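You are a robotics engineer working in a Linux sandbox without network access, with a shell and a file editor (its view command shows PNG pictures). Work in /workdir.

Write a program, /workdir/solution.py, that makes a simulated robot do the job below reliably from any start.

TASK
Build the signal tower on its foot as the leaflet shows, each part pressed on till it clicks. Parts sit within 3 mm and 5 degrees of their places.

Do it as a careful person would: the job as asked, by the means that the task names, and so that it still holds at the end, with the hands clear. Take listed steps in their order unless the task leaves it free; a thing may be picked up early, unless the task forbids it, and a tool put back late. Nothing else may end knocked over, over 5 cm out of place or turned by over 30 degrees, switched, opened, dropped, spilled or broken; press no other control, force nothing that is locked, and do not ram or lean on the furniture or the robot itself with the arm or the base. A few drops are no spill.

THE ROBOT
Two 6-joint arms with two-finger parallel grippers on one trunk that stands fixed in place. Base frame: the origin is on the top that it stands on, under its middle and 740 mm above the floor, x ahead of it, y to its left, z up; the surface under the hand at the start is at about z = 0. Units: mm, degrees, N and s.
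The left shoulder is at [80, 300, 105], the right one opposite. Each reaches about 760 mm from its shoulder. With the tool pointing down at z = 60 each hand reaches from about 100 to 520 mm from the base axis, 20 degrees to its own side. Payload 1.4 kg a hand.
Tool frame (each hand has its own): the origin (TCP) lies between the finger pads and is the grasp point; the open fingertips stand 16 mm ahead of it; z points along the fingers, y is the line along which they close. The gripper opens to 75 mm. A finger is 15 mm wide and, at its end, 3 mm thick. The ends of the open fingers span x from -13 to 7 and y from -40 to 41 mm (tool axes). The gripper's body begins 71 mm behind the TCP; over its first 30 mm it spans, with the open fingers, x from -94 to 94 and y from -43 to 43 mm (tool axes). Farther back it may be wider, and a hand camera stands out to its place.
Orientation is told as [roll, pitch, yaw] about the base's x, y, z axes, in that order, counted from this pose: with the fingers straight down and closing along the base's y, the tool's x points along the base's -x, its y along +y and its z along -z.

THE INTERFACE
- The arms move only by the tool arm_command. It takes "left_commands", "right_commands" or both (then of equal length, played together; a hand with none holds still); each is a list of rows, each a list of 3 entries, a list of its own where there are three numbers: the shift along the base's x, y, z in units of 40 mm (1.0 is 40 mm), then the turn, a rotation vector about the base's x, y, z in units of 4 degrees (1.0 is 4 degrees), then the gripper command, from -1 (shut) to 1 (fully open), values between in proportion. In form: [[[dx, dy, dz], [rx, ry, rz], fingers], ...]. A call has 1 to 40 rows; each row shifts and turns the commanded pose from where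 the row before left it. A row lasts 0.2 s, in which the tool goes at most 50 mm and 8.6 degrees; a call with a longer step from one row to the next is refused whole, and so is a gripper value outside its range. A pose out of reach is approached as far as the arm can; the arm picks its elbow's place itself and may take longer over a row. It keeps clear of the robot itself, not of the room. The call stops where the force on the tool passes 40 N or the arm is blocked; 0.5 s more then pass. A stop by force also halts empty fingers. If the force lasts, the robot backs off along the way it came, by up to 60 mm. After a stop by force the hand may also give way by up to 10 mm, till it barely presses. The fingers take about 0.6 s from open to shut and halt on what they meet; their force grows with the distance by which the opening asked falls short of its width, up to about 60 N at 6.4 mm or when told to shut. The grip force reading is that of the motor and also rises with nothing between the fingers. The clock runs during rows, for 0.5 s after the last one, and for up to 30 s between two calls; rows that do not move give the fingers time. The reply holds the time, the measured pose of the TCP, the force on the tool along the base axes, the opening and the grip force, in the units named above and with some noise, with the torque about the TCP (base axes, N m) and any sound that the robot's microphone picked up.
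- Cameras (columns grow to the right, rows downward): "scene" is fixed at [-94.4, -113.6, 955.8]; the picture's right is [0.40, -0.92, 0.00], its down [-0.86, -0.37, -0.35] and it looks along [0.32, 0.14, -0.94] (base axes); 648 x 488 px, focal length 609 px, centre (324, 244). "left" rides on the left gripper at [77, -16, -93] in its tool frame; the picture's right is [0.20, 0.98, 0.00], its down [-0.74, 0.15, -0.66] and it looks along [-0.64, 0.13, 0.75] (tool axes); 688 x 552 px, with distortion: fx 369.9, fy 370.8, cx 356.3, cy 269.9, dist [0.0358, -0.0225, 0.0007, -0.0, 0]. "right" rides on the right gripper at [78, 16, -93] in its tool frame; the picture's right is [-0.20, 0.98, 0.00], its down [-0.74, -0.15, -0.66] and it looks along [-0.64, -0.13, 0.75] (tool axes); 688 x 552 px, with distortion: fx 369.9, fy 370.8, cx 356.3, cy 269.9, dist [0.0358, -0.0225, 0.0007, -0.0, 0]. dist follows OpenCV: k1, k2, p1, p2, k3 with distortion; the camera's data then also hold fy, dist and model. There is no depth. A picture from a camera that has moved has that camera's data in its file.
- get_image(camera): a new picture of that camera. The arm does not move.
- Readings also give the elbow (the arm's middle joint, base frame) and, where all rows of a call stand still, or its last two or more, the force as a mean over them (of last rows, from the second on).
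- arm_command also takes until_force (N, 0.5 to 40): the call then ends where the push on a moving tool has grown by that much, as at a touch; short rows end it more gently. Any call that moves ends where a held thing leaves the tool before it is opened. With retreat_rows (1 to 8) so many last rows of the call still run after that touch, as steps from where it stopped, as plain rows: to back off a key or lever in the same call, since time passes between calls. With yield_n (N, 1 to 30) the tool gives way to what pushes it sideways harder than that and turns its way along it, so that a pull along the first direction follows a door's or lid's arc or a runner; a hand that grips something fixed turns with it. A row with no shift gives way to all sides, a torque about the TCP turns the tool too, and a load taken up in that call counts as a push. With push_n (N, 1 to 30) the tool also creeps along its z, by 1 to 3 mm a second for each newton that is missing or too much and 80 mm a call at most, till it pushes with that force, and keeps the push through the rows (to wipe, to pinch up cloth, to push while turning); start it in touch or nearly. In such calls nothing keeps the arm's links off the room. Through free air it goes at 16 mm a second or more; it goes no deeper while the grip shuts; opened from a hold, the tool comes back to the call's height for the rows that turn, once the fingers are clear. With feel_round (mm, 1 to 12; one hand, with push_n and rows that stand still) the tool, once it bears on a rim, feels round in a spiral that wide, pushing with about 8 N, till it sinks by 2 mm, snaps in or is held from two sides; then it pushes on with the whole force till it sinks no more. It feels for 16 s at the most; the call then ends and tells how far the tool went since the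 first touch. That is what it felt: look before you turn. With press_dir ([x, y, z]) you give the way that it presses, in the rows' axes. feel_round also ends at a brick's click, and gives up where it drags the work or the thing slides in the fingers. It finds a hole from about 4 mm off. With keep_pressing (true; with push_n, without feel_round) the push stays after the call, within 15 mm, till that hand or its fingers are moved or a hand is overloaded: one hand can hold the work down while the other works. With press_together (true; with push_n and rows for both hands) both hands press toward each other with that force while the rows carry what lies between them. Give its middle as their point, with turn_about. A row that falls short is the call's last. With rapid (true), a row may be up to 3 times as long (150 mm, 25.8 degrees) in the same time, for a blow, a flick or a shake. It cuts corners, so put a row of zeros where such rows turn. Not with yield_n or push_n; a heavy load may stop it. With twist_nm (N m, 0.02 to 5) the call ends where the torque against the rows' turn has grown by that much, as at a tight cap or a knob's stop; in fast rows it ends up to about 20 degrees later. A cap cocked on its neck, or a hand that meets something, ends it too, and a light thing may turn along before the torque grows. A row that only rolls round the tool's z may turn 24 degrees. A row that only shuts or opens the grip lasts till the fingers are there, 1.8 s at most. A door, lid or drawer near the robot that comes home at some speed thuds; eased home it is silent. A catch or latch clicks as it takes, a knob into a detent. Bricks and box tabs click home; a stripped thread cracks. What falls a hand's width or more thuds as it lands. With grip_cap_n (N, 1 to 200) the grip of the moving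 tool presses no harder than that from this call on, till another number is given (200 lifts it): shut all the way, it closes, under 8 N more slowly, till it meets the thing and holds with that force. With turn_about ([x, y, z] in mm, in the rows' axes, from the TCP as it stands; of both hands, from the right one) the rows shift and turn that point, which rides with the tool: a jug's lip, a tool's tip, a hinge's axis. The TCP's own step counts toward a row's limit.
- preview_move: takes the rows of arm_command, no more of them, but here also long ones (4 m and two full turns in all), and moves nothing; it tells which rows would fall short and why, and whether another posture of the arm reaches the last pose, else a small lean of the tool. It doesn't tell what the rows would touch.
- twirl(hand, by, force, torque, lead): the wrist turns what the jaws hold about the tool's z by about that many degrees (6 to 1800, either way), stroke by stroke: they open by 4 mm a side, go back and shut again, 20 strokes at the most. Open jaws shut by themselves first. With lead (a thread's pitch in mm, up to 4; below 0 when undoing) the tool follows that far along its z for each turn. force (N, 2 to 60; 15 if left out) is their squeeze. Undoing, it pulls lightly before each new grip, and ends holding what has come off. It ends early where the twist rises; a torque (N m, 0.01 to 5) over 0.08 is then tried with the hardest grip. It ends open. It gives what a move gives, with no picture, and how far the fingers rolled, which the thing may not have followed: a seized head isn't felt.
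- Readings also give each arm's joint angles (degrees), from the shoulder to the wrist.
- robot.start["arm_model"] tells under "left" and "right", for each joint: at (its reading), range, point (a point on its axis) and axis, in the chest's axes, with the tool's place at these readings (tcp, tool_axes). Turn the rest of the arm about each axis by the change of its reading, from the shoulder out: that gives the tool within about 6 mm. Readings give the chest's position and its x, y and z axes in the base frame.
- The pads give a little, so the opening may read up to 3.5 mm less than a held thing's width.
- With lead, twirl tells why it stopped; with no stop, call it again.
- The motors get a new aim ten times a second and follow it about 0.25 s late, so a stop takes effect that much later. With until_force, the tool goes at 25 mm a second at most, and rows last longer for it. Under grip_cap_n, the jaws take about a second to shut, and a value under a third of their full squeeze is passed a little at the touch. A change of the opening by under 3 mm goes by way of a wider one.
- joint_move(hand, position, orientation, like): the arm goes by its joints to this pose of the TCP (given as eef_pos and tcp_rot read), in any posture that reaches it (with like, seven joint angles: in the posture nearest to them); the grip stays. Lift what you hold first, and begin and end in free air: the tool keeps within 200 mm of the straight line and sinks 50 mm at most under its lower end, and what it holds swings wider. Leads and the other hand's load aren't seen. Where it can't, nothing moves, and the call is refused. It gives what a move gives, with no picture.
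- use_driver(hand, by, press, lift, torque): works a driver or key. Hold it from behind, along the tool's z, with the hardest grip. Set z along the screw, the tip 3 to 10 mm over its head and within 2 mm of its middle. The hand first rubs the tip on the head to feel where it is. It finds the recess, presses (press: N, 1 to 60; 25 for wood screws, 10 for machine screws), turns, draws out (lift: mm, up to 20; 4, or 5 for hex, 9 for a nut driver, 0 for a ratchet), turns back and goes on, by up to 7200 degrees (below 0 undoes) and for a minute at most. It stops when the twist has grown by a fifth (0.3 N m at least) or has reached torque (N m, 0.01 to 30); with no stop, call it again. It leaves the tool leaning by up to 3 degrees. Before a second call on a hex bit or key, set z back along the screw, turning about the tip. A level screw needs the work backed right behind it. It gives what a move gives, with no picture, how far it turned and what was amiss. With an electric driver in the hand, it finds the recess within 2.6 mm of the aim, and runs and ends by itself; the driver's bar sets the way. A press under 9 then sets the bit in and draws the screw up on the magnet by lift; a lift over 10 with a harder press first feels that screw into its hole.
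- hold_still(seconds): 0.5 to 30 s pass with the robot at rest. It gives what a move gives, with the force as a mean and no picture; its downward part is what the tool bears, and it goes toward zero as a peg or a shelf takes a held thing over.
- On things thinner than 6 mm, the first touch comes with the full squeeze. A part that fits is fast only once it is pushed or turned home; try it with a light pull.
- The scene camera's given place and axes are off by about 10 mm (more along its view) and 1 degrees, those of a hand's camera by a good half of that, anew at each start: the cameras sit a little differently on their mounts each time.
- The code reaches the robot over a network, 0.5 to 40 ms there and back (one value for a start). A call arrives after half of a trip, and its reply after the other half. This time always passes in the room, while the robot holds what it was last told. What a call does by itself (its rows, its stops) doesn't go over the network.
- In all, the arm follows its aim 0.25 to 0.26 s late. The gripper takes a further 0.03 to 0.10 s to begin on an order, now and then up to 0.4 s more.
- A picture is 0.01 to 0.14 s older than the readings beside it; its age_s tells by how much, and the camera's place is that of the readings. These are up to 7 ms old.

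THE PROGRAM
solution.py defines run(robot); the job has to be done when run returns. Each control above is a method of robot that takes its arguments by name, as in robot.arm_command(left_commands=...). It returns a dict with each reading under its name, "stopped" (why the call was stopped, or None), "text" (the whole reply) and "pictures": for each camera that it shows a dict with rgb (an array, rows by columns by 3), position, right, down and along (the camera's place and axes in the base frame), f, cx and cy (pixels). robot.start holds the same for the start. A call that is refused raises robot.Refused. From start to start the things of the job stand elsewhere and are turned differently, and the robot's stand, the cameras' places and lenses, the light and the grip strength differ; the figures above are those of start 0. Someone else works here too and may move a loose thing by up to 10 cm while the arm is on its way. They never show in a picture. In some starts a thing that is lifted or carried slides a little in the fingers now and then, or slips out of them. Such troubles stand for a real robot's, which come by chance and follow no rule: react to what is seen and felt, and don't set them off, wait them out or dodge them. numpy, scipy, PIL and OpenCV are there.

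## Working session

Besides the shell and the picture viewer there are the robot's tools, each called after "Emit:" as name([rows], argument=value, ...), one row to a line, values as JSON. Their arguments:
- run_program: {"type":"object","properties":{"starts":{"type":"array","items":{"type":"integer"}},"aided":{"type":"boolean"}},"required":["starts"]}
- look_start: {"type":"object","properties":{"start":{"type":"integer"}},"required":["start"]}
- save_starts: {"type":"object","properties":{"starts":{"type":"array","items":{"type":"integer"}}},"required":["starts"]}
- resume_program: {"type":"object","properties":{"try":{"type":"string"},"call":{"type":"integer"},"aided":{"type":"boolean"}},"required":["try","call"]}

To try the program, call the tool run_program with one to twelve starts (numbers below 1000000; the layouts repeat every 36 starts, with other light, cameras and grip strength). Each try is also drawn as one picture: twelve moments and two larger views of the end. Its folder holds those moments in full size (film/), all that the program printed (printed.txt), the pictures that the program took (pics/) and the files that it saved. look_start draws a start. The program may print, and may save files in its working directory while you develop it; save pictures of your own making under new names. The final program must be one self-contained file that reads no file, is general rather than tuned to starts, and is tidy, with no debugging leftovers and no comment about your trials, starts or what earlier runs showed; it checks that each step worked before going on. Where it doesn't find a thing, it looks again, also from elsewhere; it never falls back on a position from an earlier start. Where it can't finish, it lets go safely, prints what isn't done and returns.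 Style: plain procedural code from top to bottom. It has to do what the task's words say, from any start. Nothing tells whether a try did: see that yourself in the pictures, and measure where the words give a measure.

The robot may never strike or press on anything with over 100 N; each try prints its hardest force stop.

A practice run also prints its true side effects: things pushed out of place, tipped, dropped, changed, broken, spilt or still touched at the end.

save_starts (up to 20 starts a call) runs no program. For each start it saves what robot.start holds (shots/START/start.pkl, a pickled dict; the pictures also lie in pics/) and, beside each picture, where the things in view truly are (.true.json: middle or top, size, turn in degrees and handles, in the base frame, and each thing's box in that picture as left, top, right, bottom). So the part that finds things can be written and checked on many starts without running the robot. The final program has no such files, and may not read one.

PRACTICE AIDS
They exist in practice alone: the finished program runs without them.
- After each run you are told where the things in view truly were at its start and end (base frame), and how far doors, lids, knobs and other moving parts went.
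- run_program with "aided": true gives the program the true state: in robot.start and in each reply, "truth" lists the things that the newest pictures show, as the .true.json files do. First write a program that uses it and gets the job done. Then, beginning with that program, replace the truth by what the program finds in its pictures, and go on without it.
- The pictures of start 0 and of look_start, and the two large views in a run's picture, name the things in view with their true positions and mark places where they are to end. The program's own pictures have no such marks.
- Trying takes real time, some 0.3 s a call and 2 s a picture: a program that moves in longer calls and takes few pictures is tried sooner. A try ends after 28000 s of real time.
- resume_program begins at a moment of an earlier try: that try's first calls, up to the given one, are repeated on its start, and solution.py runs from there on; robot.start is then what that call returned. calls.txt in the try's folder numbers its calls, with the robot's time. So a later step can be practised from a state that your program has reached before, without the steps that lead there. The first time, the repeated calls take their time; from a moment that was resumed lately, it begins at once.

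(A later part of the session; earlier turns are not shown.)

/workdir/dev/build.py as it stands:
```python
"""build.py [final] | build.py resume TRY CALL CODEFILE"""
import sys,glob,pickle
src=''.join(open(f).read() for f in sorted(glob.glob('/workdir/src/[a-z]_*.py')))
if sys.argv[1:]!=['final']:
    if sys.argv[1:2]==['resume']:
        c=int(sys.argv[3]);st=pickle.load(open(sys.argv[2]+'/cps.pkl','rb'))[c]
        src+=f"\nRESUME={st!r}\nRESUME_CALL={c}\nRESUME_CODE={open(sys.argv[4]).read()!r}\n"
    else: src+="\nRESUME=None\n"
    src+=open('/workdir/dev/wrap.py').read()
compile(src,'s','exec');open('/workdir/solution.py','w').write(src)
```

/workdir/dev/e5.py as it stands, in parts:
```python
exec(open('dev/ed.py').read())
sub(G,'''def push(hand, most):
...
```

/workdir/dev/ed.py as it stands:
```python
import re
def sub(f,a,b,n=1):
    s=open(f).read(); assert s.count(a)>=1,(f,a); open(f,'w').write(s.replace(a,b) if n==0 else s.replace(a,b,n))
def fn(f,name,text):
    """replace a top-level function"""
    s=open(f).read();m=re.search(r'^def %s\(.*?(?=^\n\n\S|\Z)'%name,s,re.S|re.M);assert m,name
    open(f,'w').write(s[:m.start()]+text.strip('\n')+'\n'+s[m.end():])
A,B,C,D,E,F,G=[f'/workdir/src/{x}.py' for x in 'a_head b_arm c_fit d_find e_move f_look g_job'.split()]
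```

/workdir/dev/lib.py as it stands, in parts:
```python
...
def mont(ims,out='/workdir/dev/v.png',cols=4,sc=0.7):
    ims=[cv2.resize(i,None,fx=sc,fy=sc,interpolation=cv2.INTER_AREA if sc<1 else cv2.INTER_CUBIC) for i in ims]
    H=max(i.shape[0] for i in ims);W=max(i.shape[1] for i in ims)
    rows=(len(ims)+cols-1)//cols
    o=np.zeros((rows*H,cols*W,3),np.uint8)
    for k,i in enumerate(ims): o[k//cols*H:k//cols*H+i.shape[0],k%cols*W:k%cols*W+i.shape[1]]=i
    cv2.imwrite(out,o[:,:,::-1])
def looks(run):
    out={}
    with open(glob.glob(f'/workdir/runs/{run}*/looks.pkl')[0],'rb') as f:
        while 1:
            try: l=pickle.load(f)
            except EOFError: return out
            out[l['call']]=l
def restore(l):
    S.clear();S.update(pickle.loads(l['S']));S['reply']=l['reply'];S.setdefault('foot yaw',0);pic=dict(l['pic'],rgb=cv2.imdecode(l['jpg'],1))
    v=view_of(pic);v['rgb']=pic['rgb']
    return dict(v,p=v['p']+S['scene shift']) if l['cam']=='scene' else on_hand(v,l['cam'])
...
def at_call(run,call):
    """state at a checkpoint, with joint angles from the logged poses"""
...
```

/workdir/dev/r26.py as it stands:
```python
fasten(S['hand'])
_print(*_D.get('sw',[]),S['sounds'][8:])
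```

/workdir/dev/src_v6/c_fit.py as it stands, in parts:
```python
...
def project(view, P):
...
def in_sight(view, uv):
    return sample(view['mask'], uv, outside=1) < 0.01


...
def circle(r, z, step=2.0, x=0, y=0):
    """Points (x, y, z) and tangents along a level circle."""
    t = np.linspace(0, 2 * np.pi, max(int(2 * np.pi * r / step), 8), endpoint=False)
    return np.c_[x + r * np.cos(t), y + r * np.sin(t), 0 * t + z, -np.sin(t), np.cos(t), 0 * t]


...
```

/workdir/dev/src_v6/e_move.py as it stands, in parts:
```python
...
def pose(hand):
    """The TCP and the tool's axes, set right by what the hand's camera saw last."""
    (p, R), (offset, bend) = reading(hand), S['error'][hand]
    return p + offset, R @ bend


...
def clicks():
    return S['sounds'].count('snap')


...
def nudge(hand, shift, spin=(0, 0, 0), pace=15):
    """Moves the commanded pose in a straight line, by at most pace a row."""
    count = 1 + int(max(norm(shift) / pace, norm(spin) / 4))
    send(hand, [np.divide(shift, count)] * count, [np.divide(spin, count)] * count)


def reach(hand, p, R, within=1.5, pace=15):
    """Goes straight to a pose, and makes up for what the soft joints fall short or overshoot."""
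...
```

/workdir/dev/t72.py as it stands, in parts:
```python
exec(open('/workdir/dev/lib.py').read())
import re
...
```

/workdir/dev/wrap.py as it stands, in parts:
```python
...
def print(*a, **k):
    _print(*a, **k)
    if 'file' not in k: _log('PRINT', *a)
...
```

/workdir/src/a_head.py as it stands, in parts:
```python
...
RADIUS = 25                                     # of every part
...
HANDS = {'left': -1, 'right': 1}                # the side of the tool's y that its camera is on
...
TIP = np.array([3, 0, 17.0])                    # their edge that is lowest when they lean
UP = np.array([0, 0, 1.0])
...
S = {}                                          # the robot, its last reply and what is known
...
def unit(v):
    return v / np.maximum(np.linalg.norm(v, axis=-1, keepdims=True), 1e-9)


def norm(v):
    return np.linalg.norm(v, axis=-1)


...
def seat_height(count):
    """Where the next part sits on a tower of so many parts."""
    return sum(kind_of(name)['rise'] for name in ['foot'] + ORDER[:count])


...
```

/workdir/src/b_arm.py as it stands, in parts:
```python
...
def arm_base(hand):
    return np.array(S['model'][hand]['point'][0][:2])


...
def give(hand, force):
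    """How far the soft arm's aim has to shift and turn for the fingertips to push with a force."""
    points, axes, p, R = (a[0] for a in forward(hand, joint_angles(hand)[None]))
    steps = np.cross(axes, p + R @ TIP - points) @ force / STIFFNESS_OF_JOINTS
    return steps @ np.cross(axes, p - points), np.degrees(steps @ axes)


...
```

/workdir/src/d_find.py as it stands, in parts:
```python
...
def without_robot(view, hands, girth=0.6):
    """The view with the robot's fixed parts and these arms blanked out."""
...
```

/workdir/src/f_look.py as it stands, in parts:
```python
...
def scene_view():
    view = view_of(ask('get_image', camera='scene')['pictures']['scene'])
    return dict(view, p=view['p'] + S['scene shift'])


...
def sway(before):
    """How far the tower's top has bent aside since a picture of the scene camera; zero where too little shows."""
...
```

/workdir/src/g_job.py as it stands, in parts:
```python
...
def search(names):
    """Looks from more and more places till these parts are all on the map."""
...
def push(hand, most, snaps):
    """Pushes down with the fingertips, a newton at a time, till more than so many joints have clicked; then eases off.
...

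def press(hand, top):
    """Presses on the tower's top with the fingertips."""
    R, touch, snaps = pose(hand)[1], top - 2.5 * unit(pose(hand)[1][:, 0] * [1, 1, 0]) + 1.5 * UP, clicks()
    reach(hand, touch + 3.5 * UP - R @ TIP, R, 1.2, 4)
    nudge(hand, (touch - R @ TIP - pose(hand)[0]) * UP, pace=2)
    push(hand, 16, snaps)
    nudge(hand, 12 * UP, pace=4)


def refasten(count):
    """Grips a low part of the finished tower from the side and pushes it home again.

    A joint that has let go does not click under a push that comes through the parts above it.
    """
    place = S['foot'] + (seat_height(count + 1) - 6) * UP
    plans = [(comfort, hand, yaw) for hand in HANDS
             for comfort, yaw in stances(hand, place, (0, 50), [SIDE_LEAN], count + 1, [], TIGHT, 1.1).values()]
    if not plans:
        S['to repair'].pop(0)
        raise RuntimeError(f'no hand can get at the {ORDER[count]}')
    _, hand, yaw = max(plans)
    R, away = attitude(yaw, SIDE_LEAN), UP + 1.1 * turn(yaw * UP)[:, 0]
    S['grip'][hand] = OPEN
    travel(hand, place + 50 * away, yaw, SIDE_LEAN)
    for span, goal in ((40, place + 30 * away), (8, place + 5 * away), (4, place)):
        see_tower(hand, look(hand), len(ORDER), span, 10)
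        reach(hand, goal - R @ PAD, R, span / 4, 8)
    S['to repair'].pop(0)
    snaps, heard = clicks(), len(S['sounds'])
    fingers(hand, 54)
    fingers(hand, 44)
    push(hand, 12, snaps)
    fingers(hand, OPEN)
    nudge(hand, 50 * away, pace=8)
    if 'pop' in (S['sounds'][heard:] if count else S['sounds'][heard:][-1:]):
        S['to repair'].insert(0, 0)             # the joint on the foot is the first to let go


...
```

```bash
cd /workdir && for r in 049 050 051; do grep -A45 PUSH runs/${r}_*/log.txt | grep -v pic | paste - - | cut -c1-150 | sed 's/  */ /g'; echo; done; cat > dev/t73.py <<'EOF'
exec(open('/workdir/dev/lib.py').read())
ims=[]
for run in sys.argv[1:]:
    L=looks(run);K=[k for k in sorted(L) if L[k]['cam']=='scene']
    v=without_robot(restore(L[K[0]]),HANDS,1.1)
    P = np.vstack([circle(RADIUS + 2, z, 4)[:, :3] for z in range(26, seat_height(S['built'] - 1),8)])
    P = P[P @ unit((v['p'] - S['foot']) * [1, 1, 0]) > -6] + S['foot'];uv=project(v,P);c=uv.mean(0).round().astype(int);uv=uv[in_sight(v,uv)]
    im=cv2.resize(v['rgb'][c[1]-50:c[1]+50,c[0]-40:c[0]+40],None,fx=4,fy=4,interpolation=cv2.INTER_CUBIC)
    for u in ((uv-c+[40.5,50.5])*4).astype(int): cv2.circle(im,u.tolist(),1,(0,255,255),-1)
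    cv2.putText(im,run,(5,20),0,.6,(255,255,0),2);ims.append(im)
mont(ims,cols=min(6,len(ims)),sc=1)
EOF
python3 dev/t73.py 049 050 051
```

```text
[349] PUSH right 16 8	[351] mv r 1 [-1.3,-1.2,-0.9] > [281.3,-128.9,242.6] [2.9,-25.2,36.3] F [0.5,0.5,1.0] g 0.0
[352] sway [-0.23,0.17]	[353] mv r 1 [1.2,-0.5,-0.3] > [281.6,-129.4,242.6] [2.9,-25.2,36.2] F [-0.1,0.9,1.5] g 0.0
[354] sway [-0.29,-0.04]	[355] mv r 1 [0.9,0.7,-0.1] > [282.9,-129.1,242.4] [2.8,-25.2,36.1] F [-2.6,-0.5,-2.4] g 0.0
[356] sway [0.1,-0.16]	[357] mv r 2 [-2.7,-1.0,-1.1] > [281.5,-128.3,242.4] [2.8,-25.1,36.2] F [0.7,0.8,2.3] g 0.0
[358] sway [-0.34,-0.07]	[359] mv r 1 [1.2,1.2,0.0] > [282.8,-127.9,241.9] [2.8,-25.1,36.2] F [-1.3,-0.8,1.2] g 0.0
[360] sway [0.48,-0.11]	[361] mv r 4 [-5.7,-3.5,-2.2] > [280.9,-128.7,241.8] [3.0,-24.8,36.3] F [-1.1,-1.0,2.2] g 0.0
[362] sway [-0.76,0.06]	[363] mv r 3 [3.6,2.7,0.8] > [282.2,-128.2,241.8] [3.1,-25.1,36.0] F [-1.9,-0.8,0.8] g 0.0
[364] sway [0.1,0.29]	[365] mv r 2 [-1.0,-3.0,-1.2] > [281.6,-128.8,241.8] [2.6,-25.3,36.3] F [0.5,0.2,6.1] g 0.0
[366] sway [-0.28,-0.04]	[367] mv r 1 [0.8,0.7,-0.1] > [282.1,-128.4,241.4] [2.6,-25.4,36.3] F [0.4,0.0,7.1] g 0.0
[368] sway [0.06,-0.05]	[369] mv r 2 [-2.0,-1.3,-1.1] > [282.3,-128.7,241.3] [2.6,-25.0,36.2] F [-0.5,-0.5,3.6] g 0.0
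[370] sway [0.11,-0.02]	[371] mv r 2 [-2.3,-1.7,-1.2] > [282.4,-129.5,241.0] [2.8,-24.7,36.1] F [-0.7,0.9,6.7] g 0.0
[372] sway [-0.13,0.06]	[373] mv r 1 [0.0,-0.6,-0.5] > [282.7,-130.2,241.1] [2.8,-24.7,35.9] F [1.0,1.6,8.8] g 0.0
[374] sway [-0.39,-0.36]	[375] mv r 2 [0.4,2.4,0.1] > [282.1,-127.3,241.3] [2.8,-24.8,36.3] F [-2.2,-1.4,6.2] g 0.0
[376] sway [0.25,0.25]	[377] mv r 3 [-2.4,-3.7,-1.5] > [281.5,-129.4,240.7] [2.5,-24.8,36.3] F [-0.4,0.2,8.7] g 0.0
[378] sway [-0.89,-0.33]	[379] mv r 3 [3.7,3.2,0.9] > [282.2,-127.3,240.8] [2.6,-25.1,36.4] F [1.3,-0.6,10.6] g 0.0

[334] PUSH left 16 8	[336] mv l 2 [-1.1,2.1,-1.5] > [233.1,-33.1,247.1] [1.1,-31.3,-64.2] F [-0.7,0.0,-0.1] g 0.0
[337] sway [-0.14,-0.08]	[338] mv l 1 [-0.0,1.1,-1.0] > [232.8,-32.7,246.9] [1.2,-31.2,-64.3] F [-1.5,1.7,-2.6] g 0.0
[339] sway [-0.29,-0.12]	[340] mv l 1 [0.8,-0.0,-0.5] > [233.5,-32.1,246.9] [1.2,-31.2,-64.2] F [0.9,-1.0,3.3] g 0.0
[341] sway [0.05,0.07]	[342] mv l 2 [-1.7,2.3,-1.7] > [233.6,-32.4,246.5] [1.1,-31.4,-64.2] F [-0.6,-1.4,6.6] g 0.0
[343] sway [0.28,0.16]	[344] mv l 3 [-3.2,4.0,-2.5] > [232.5,-31.2,246.2] [1.0,-30.9,-64.2] F [-1.0,1.8,1.5] g 0.0
[345] sway [-0.61,-0.14]	[346] mv l 2 [2.3,-2.6,0.6] > [233.1,-32.3,246.0] [1.1,-31.1,-64.2] F [0.1,0.3,5.5] g 0.0
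[347] sway [0.1,0.09]	[348] mv l 2 [-2.0,2.6,-1.9] > [232.3,-31.6,245.8] [1.1,-30.8,-64.3] F [-0.1,1.1,2.6] g 0.0
[349] sway [-0.37,-0.11]	[350] mv l 1 [1.1,-0.8,-0.2] > [233.2,-32.4,245.7] [1.1,-30.8,-64.2] F [-1.1,2.5,3.7] g 0.0
[351] sway [-0.1,0.03]	[352] mv l 1 [-0.8,1.1,-1.1] > [233.4,-32.5,245.6] [1.0,-31.0,-64.1] F [-1.5,2.2,4.4] g 0.0
[353] sway [0.29,0.16]	[354] mv l 3 [-3.2,4.0,-2.5] > [232.5,-32.1,245.2] [1.0,-30.6,-64.2] F [-1.1,1.6,6.8] g 0.0
[355] sway [-0.18,-0.08]	[356] mv l 1 [0.1,0.7,-0.8] > [232.7,-31.2,244.9] [0.9,-30.6,-64.2] F [-1.1,1.1,6.3] g 0.0
[357] sway [-0.49,-0.05]	[358] mv l 2 [1.3,-2.0,0.2] > [232.9,-33.0,245.2] [1.0,-30.5,-64.3] F [-1.5,1.7,6.6] g 0.0
[359] sway [0.39,0.06]	[360] mv l 4 [-3.1,5.2,-2.8] > [232.3,-30.9,243.7] [0.9,-30.4,-64.2] F [-1.1,1.0,8.4] g 0.0 heard: snap
[361] sway [-0.7,-0.05]	[362] mv l 13 [9.6,-17.7,14.2] > [232.8,-35.0,246.5] [1.0,-31.2,-64.3] F [0.7,0.4,0.1] g 0.0
[363] mv l 4 [0.0,0.0,12.0] > [233.4,-35.3,260.1] [1.0,-31.8,-64.3] F [0.7,-2.1,2.7] g 0.0	

[366] PUSH right 16 8	[368] mv r 2 [-1.0,-2.3,-1.6] > [177.1,-20.2,249.6] [-0.1,-33.1,65.4] F [0.2,1.8,3.6] g 0.0
[369] sway [-0.19,-0.16]	[370] mv r 1 [-1.2,-0.3,-0.8] > [176.7,-19.8,249.4] [0.2,-33.1,65.4] F [-0.6,0.4,2.3] g 0.0
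[371] sway [-0.13,0.08]	[372] mv r 1 [-0.1,-1.4,-1.1] > [176.6,-20.0,249.4] [0.2,-33.0,65.4] F [-1.5,-1.9,0.1] g 0.0
[373] sway [-0.32,0.04]	[374] mv r 1 [0.4,0.4,-0.3] > [176.7,-19.2,249.1] [0.0,-33.2,65.5] F [0.1,1.3,5.7] g 0.0
[375] sway [-0.04,-0.1]	[376] mv r 2 [-1.4,-1.7,-1.4] > [176.5,-19.2,248.9] [0.2,-32.9,65.4] F [-0.3,-1.8,3.1] g 0.0
[377] sway [-0.1,0.08]	[378] mv r 2 [-0.2,-1.7,-1.2] > [176.3,-19.2,248.7] [0.1,-32.9,65.5] F [0.1,-2.3,3.8] g 0.0
[379] sway [-0.05,0.04]	[380] mv r 2 [-0.6,-2.0,-1.3] > [175.8,-19.5,248.4] [-0.1,-32.8,65.6] F [0.0,1.4,8.1] g 0.0
[381] sway [-0.2,-0.25]	[382] mv r 1 [-1.6,0.0,-0.8] > [175.2,-19.4,248.3] [0.2,-33.1,65.6] F [-0.8,-1.8,6.2] g 0.0
[383] sway [-0.14,0.13]	[384] mv r 1 [0.2,-1.5,-1.0] > [176.3,-19.3,248.3] [0.2,-32.9,65.4] F [-0.8,-1.8,7.1] g 0.0
[385] sway [-0.03,0.02]	[386] mv r 2 [-0.7,-2.1,-1.4] > [175.8,-19.6,248.0] [0.0,-32.6,65.6] F [0.1,-0.1,11.3] g 0.0
[387] sway [-0.16,-0.13]	[388] mv r 1 [-1.1,-0.6,-0.9] > [175.9,-20.0,246.8] [0.2,-32.3,65.5] F [-0.1,-0.5,9.7] g 0.0 heard: snap
[389] sway [-0.1,-0.03]	[390] mv r 10 [7.2,13.2,10.3] > [176.7,-19.6,248.6] [0.0,-33.1,65.5] F [-0.9,-1.0,-1.2] g 0.0
[391] mv r 4 [0.0,0.0,12.0] > [176.9,-18.6,259.3] [0.0,-33.1,65.5] F [-0.8,-2.1,-2.4] g 0.0	
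```

View /workdir/dev/v.png

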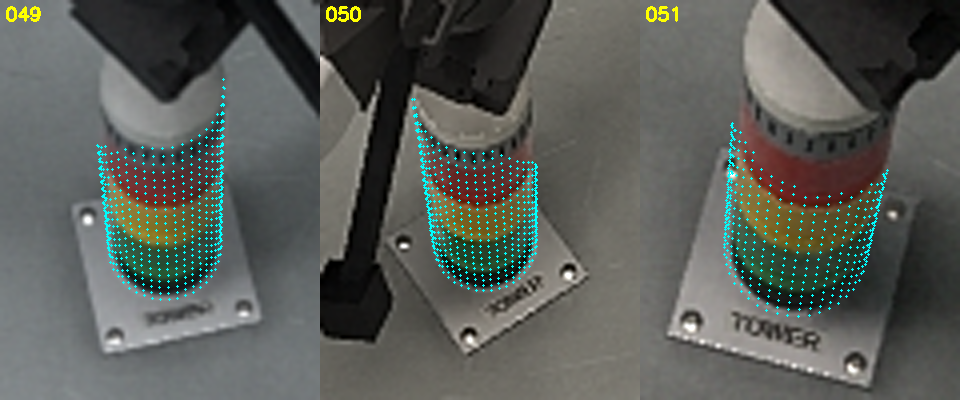

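```bash
cd /workdir && python3 - <<'EOF'
import re,glob
for r in sorted(glob.glob('runs/04[27]_*')):
    t=open(r+'/log.txt').read()
    for seg in t.split('REFASTEN')[1:]:
        seg=seg.split('STEP')[0]
        if 'PUSH' not in seg: print(r[-3:],seg[:3].strip(),'nopush');continue
        pre,post=seg.split('PUSH')
        mv=[l for l in post.split('\n') if ' mv ' in l]
        print(r[-3:],seg[:3].strip(),'pre',re.findall('heard: (.*)',pre)[::2],len(mv)-3,[(i,re.search('F (\S+)',l)[1],l.split('heard:')[1]) for i,l in enumerate(mv) if 'heard' in l], mv[0].split()[4])
EOF
cat > /tmp/e.py <<'EOF'
exec(open('dev/ed.py').read())
fn(G,'push','''def push(hand, most, snaps, before):
    """Pushes down with the fingertips, a newton at a time, till more than so many joints have clicked; then eases off.

    A push from the side would open the joints below, so it is steered against the tower's sway.
    """
    p, R = pose(hand)
    start, drag, shift, spin = p + R @ TIP, R[:, 2] * [0.3, 0.3, 0], np.zeros(3), np.zeros(3)
    for _ in range(most):
        p, R = pose(hand)
        if clicks() > snaps or norm((p + R @ TIP - start)[:2]) > 8 or S['reply'][hand + '_force'][2] > 17:
            break
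        step, roll = give(hand, np.clip(drag - 0.7 * sway(before), -0.6, 0.6) - UP)
        nudge(hand, step, roll, 2)
        shift, spin = shift + step, spin + roll
    nudge(hand, max(-1.5, 6 + shift[2]) * UP - shift, -spin, 2)
''')
fn(G,'press','''def press(hand, top):
    """Presses on the tower's top with the fingertips."""
    R, snaps = pose(hand)[1], clicks()
    touch = top + 1.5 * UP - R @ TIP - 2.5 * unit(R[:, 0] * [1, 1, 0])
    reach(hand, touch + 3.5 * UP, R, 1.2, 4)
    before = without_robot(scene_view(), HANDS, 1.1)
    nudge(hand, (touch - pose(hand)[0]) * UP, pace=2)
    push(hand, 22, snaps, before)
    nudge(hand, 12 * UP, pace=4)
''')
sub(G,"snaps, heard = clicks(), len(S['sounds'])\n","snaps, heard, before = clicks(), len(S['sounds']), without_robot(scene_view(), HANDS, 1.3)\n")
sub(G,"push(hand, 12, snaps)","push(hand, 5, snaps, before)")
EOF
python3 /tmp/e.py; python3 dev/build.py resume runs/047_start225 342 dev/r26.py
```

```text
148 0 pre [] 4 [(2, '[-1.4,-3.0,2.6]', ' snap')] [-0.1,-0.7,-1.8]
156 0 pre [] 8 [(6, '[1.1,0.6,5.7]', ' snap'), (7, '[2.5,-1.6,0.4]', ' pop'), (8, '[0.9,-0.8,-1.1]', ' snap')] [0.3,0.5,-1.8]
180 0 pre [] 3 [(1, '[3.1,0.0,2.7]', ' snap')] [0.2,0.6,-1.8]
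200 0 pre [] 10 [] [0.3,0.7,-1.8]
200 1 pre [] 8 [(7, '[0.3,-1.9,3.8]', ' snap, pop'), (8, '[-0.8,-0.1,1.0]', ' snap, pop')] [0.3,0.6,-1.8]
200 0 pre [] 3 [(1, '[-2.4,0.9,1.2]', ' snap')] [0.3,0.6,-1.8]
202 0 pre ['snap'] 1 [] [0.0,0.0,0.0]
205 0 pre [] 4 [(2, '[1.9,-1.0,2.3]', ' snap')] [-0.1,-0.7,-1.8]
206 0 nopush
206 0 pre ['snap'] 1 [] [0.0,0.0,0.0]
214 0 pre ['snap'] 0 [] [0.0,0.0,0.0]
214 1 pre ['snap, pop'] 1 [(0, '[-1.1,-1.6,1.8]', ' snap')] [0.0,0.0,0.0]
215 0 pre [] 6 [(4, '[-0.6,-0.8,0.9]', ' pop'), (5, '[0.6,1.8,3.1]', ' snap')] [0.1,0.7,-1.8]
215 0 pre [] 10 [(9, '[2.3,0.2,5.2]', ' pop'), (10, '[-3.0,0.9,0.1]', ' snap')] [0.1,0.7,-1.8]
215 0 pre ['pop, pop'] 1 [(0, '[-1.7,0.0,0.5]', ' snap')] [0.1,0.7,-1.8]
215 0 pre [] 6 [(5, '[2.8,0.9,3.0]', ' snap')] [0.1,0.7,-1.8]
215 1 pre [] 10 [(7, '[-3.6,-0.5,4.3]', ' pop')] [0.1,0.7,-1.8]
215 0 pre ['snap'] 0 [] [0.0,0.0,0.0]
215 1 pre ['pop'] 10 [] [0.1,0.7,-1.8]
215 0 pre [] 5 [(4, '[-0.7,1.0,5.1]', ' snap')] [0.1,0.7,-1.8]
215 1 pre [] 8 [(6, '[-2.5,1.7,4.0]', ' pop'), (7, '[2.6,4.2,8.4]', ' snap'), (9, '[0.5,0.0,-0.5]', ' snap')] [0.1,0.7,-1.8]
215 0 pre [] 4 [(1, '[-2.7,3.5,2.2]', ' pop'), (3, '[-1.7,3.1,4.7]', ' snap')] [0.1,0.7,-1.8]
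215 0 pre [] 8 [(6, '[3.1,-1.2,2.8]', ' pop'), (7, '[0.0,-1.1,3.5]', ' snap')] [0.1,0.7,-1.8]
215 0 pre [] 6 [(4, '[-2.0,0.1,2.8]', ' pop'), (5, '[1.6,0.4,6.1]', ' snap')] [0.1,0.7,-1.8]
215 0 pre [] 3 [(0, '[0.8,0.8,3.4]', ' pop'), (2, '[0.3,2.0,4.1]', ' snap')] [0.1,0.7,-1.8]
215 0 pre [] 7 [(5, '[2.8,0.7,1.5]', ' pop'), (6, '[0.6,-0.7,4.0]', ' snap')] [0.1,0.7,-1.8]
215 0 pre [] 8 [(6, '[2.9,1.9,4.3]', ' pop'), (7, '[1.7,2.1,6.9]', ' snap')] [0.1,0.7,-1.8]
215 0 pre [] 6 [(1, '[-0.6,2.9,2.9]', ' pop'), (5, '[-1.9,1.2,3.8]', ' snap')] [0.1,0.7,-1.8]
215 0 pre [] 10 [] [0.1,0.7,-1.8]
215 1 pre [] 10 [] [0.1,0.7,-1.8]
215 2 pre [] 10 [] [0.3,-0.5,-1.9]
215 3 pre [] 9 [(4, '[3.1,-0.2,4.5]', ' pop'), (8, '[-2.0,-2.5,5.0]', ' snap, pop')] [0.3,-0.5,-1.9]
215 0 pre ['snap'] 0 [] [0.0,0.0,0.0]
215 1 pre [] 10 [(0, '[0.1,0.1,-0.3]', ' pop')] [0.3,-0.5,-1.8]
215 0 pre ['snap'] 0 [] [0.0,0.0,0.0]
215 1 pre [] 10 [(1, '[-3.5,-2.2,1.1]', ' pop')] [0.3,-0.5,-1.8]
215 0 pre [] 2 [(1, '[-3.5,-0.3,0.0]', ' snap')] [0.3,-0.5,-1.8]
215 1 pre [] 10 [] [0.3,-0.5,-1.8]
215 2 pre [] 10 [] [0.3,-0.5,-1.9]
215 3 pre [] 7 [(5, '[2.1,-2.0,5.7]', ' snap')] [0.3,-0.6,-1.9]
219 0 pre ['snap'] 0 [] [0.0,0.0,6.0]
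219 1 pre [] 8 [(3, '[-2.3,-0.5,3.2]', ' pop'), (7, '[2.7,-2.2,6.4]', ' snap')] [0.1,-0.8,-1.8]
219 0 pre [] 10 [] [0.1,-0.8,-1.8]
219 2 pre ['snap'] 1 [] [0.0,0.0,6.0]
225 0 pre ['snap'] 1 [] [0.0,0.0,6.0]
227 0 pre ['snap'] 1 [] [0.0,0.0,6.0]
230 0 pre [] 3 [(2, '[2.3,0.7,1.8]', ' snap')] [0.2,-0.6,-1.8]
230 1 pre ['snap'] 1 [] [0.0,0.0,6.0]
231 0 pre ['pop'] 3 [(2, '[2.9,-1.2,2.6]', ' snap')] [0.1,-0.6,-1.8]
231 1 pre [] 3 [(2, '[3.3,-0.3,3.1]', ' pop, snap')] [0.2,0.6,-1.8]
231 0 pre [] 3 [(2, '[3.9,1.7,1.6]', ' snap'), (3, '[-2.7,1.1,0.5]', ' pop')] [0.2,0.6,-1.8]
231 0 pre [] 3 [(1, '[-3.2,2.1,1.3]', ' snap')] [0.2,0.6,-1.8]
232 0 pre ['snap'] 1 [] [0.0,0.0,6.0]
234 0 pre [] 4 [(2, '[2.9,0.7,1.7]', ' snap')] [0.3,-0.6,-1.8]
235 0 pre [] 3 [(1, '[-3.3,0.1,0.6]', ' snap')] [0.2,-0.7,-1.8]
240 0 pre ['snap'] 1 [] [0.0,0.0,6.0]
247 0 pre [] 4 [(2, '[2.3,-1.4,3.4]', ' snap')] [-0.1,-0.7,-1.8]
249 0 pre ['snap'] 0 [(0, '[-0.2,1.3,-4.8]', ' pop')] [0.0,0.0,6.0]
249 0 pre ['snap'] 0 [(0, '[1.9,-0.9,-3.8]', ' pop')] [0.0,0.0,6.0]
249 0 pre ['snap'] 1 [] [0.0,0.0,6.0]<stdin>:9: SyntaxWarning: invalid escape sequence '\S'
```

Emit:
resume_program(try="047_start225", call=342, aided=true)

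```text
start 225: the program ran to its end; ended at 403 s after 38 calls; force stops 0; side effects: none; picture: runs/052_start225/film.png
truly, at the start (base frame, mm): black terminal base middle [149.0, 4.0, 15.0], turned 36.0 degrees; green lamp unit middle [293.0, 50.0, 19.0], turned -110.0 degrees; green lens middle [399.0, 150.0, 19.0], turned -166.0 degrees; yellow lamp unit middle [263.0, 209.0, 19.0], turned 149.0 degrees; yellow lens middle [255.0, -479.0, 19.0], turned 158.0 degrees; red lamp unit middle [262.0, -237.0, 19.0], turned 29.0 degrees; red lens middle [318.0, -329.0, 19.0], turned 131.0 degrees; grey buzzer middle [146.0, -209.0, 14.0], turned -79.0 degrees; white top cap middle [202.0, 99.0, 9.0], turned 148.0 degrees; orange finger pin middle [320.0, 305.0, 24.0], turned -90.0 degrees; orange finger pin middle [320.0, 345.0, 24.0], turned -90.0 degrees; orange finger pin middle [320.0, 385.0, 24.0], turned -90.0 degrees; orange finger pin middle [320.0, 425.0, 24.0], turned -90.0 degrees; leaflet middle [567.0, -177.0, 133.0], turned -93.0 degrees; leaflet middle [549.0, 570.0, 133.0], turned -90.0 degrees
truly, at the end (base frame, mm): black terminal base middle [280.0, -130.0, 41.0], turned -16.0 degrees; green lamp unit middle [280.0, -130.0, 69.0], turned -129.0 degrees; green lens middle [280.0, -130.0, 81.0], turned 139.0 degrees; yellow lamp unit middle [280.0, -130.0, 113.0], turned 95.0 degrees; yellow lens middle [280.0, -130.0, 125.0], turned -124.0 degrees; red lamp unit middle [280.0, -130.0, 158.0], turned 5.0 degrees; red lens middle [280.0, -130.0, 169.0], turned 180.0 degrees; grey buzzer middle [280.0, -130.0, 196.0], turned -73.0 degrees; white top cap middle [280.0, -130.0, 213.0], turned 115.0 degrees; brass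 air fitting middle [225.0, 362.0, 20.0], turned -90.0 degrees; brass air fitting middle [225.0, 408.0, 20.0], turned -90.0 degrees; orange finger pin middle [320.0, 385.0, 24.0], turned -90.0 degrees; orange finger pin middle [320.0, 345.0, 24.0], turned -90.0 degrees; orange finger pin middle [320.0, 425.0, 24.0], turned -90.0 degrees; orange finger pin middle [320.0, 305.0, 24.0], turned -90.0 degrees; leaflet middle [567.0, -177.0, 133.0], turned -93.0 degrees
[0.54,0.05] [-0.32,0.1] [-0.33,0.08] [-0.24,-0.28] [-0.27,-0.2] [0.51,0.29] [0.45,-0.08] [0.28,-0.08] [-0.57,0.01] [-0.08,0.1] [-0.01,0.08] [0.28,-0.34] [-0.03,-0.12] [0.24,-0.34] ['snap']
END built 9 snaps 9 pops 0 calls 380 pics 16 real 48 cpu 2
```

```bash
cd /workdir && cat > /tmp/e.py <<'EOF'
exec(open('dev/ed.py').read())
fn(G,'push','''def push(hand, newtons, steps, snaps, before=None):
    """Pushes down with the fingertips, harder by steps, till more than so many joints have clicked; then eases off.

    A push from the side would open the joints below. So the aim goes just the way that the arm yields,
    and with a picture from before the touch it is steered against the tower's sway.
    """
    p, R = pose(hand)
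    start, drag, shift, spin = p + R @ TIP, R[:, 2] * [0.3, 0.3, 0], np.zeros(3), np.zeros(3)
    for _ in range(steps):
        p, R = pose(hand)
        if clicks() > snaps or norm((p + R @ TIP - start)[:2]) > 8 or S['reply'][hand + '_force'][2] > 17:
            break
        aside = np.clip(drag - 0.7 * sway(before), -0.6, 0.6) if before else 0
        step, roll = give(hand, aside - newtons * UP)
        nudge(hand, step, roll, 2)
        shift, spin = shift + step, spin + roll
    nudge(hand, max(-1.5, 6 + shift[2]) * UP - shift, -spin, 2)
''')
sub(G,"push(hand, 22, snaps, before)","push(hand, 1, 22, snaps, before)")
sub(G,"snaps, heard, before = clicks(), len(S['sounds']), without_robot(scene_view(), HANDS, 1.3)\n","snaps, heard = clicks(), len(S['sounds'])\n")
sub(G,"push(hand, 5, snaps, before)","push(hand, 0.3, 11, snaps)")
EOF
python3 /tmp/e.py; python3 - <<'EOF'
exec(open('/workdir/dev/lib.py').read())
at_call('047_start234',385)
for c in range(376,420):
    at_call('047_start234',c)
    h=S['hand']
    if pose(h)[1][:2,2]@(S['foot'][:2]-arm_base(h))<-50: print(c,h,give(h,-0.3*UP));break
EOF
for r in runs/047_*; do echo == $r; grep -h PRINT $r/log.txt | grep -v "heard:" | cut -c1-230; done
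```

```text
== runs/047_start219
[16] PRINT the yellow lamp has been moved
[312] PRINT the white cap is not where it was
[428] PRINT the tower is built, and every joint has clicked
== runs/047_start225
[370] PRINT the tower is built, and every joint has clicked
== runs/047_start227
[82] PRINT the green lens is not where it was
[220] PRINT the red lamp did not sit right
[239] PRINT the red lamp did not sit right
[376] PRINT the tower is built, and every joint has clicked
== runs/047_start230
[374] PRINT the tower is built, and every joint has clicked
== runs/047_start231
[407] PRINT the tower is built, and every joint has clicked
== runs/047_start232
[17] PRINT the black base is not where it was
[19] PRINT [19] right hand out of reach, approached as far as the arm can: row 6 (row 6: joint 4 at its end (1 is at the shoulder); short by 10.0 mm and 0.0 degrees)
[402] PRINT the tower is built, and every joint has clicked
== runs/047_start234
[20] PRINT the grey buzzer is not where it was
[59] PRINT the grey buzzer has been moved
[64] PRINT the grey buzzer is not where it was
[69] PRINT the grey buzzer is not where it was
[86] PRINT [86] right hand out of reach, approached as far as the arm can: row 8 (row 8: the arm would meet the robot's body; short by 7.0 mm and 0.0 degrees)
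[86] PRINT the right arm stopped: out of reach
[97] PRINT the grey buzzer is not where it was
[99] PRINT [99] right hand out of reach, approached as far as the arm can: row 6 (row 6: joint 4 at its end (1 is at the shoulder); short by 8.0 mm and 0.0 degrees)
[102] PRINT the green lamp has been moved
[392] PRINT the tower is built, and every joint has clicked
== runs/047_start235
[225] PRINT [225] left hand out of reach, approached as far as the arm can: row 2 (row 2: the arm would meet the robot's body; short by 7.0 mm and 0.0 degrees)
[225] PRINT the left arm stopped: out of reach
[352] PRINT the tower is built, and every joint has clicked
== runs/047_start237
[310] PRINT the tower is built, and every joint has clicked
== runs/047_start240
[20] PRINT [20] right hand out of reach, approached as far as the arm can: row 2 (row 2: the arm would meet the robot's body; short by 12.0 mm and 0.0 degrees)
[20] PRINT the right arm stopped: out of reach
[26] PRINT the white cap has been moved
[166] PRINT [166] right hand out of reach, approached as far as the arm can: row 1 (row 1: the arm would meet the robot's body; short by 9.0 mm and 0.0 degrees)
[166] PRINT the right arm stopped: out of reach
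[204] PRINT the yellow lamp did not sit right
[248] PRINT the yellow lens is not where it was
[461] PRINT the tower is built, and every joint has clicked
== runs/047_start247
[330] PRINT the tower is built, and every joint has clicked
== runs/047_start249
[376] PRINT the tower is built, and every joint has clicked
```

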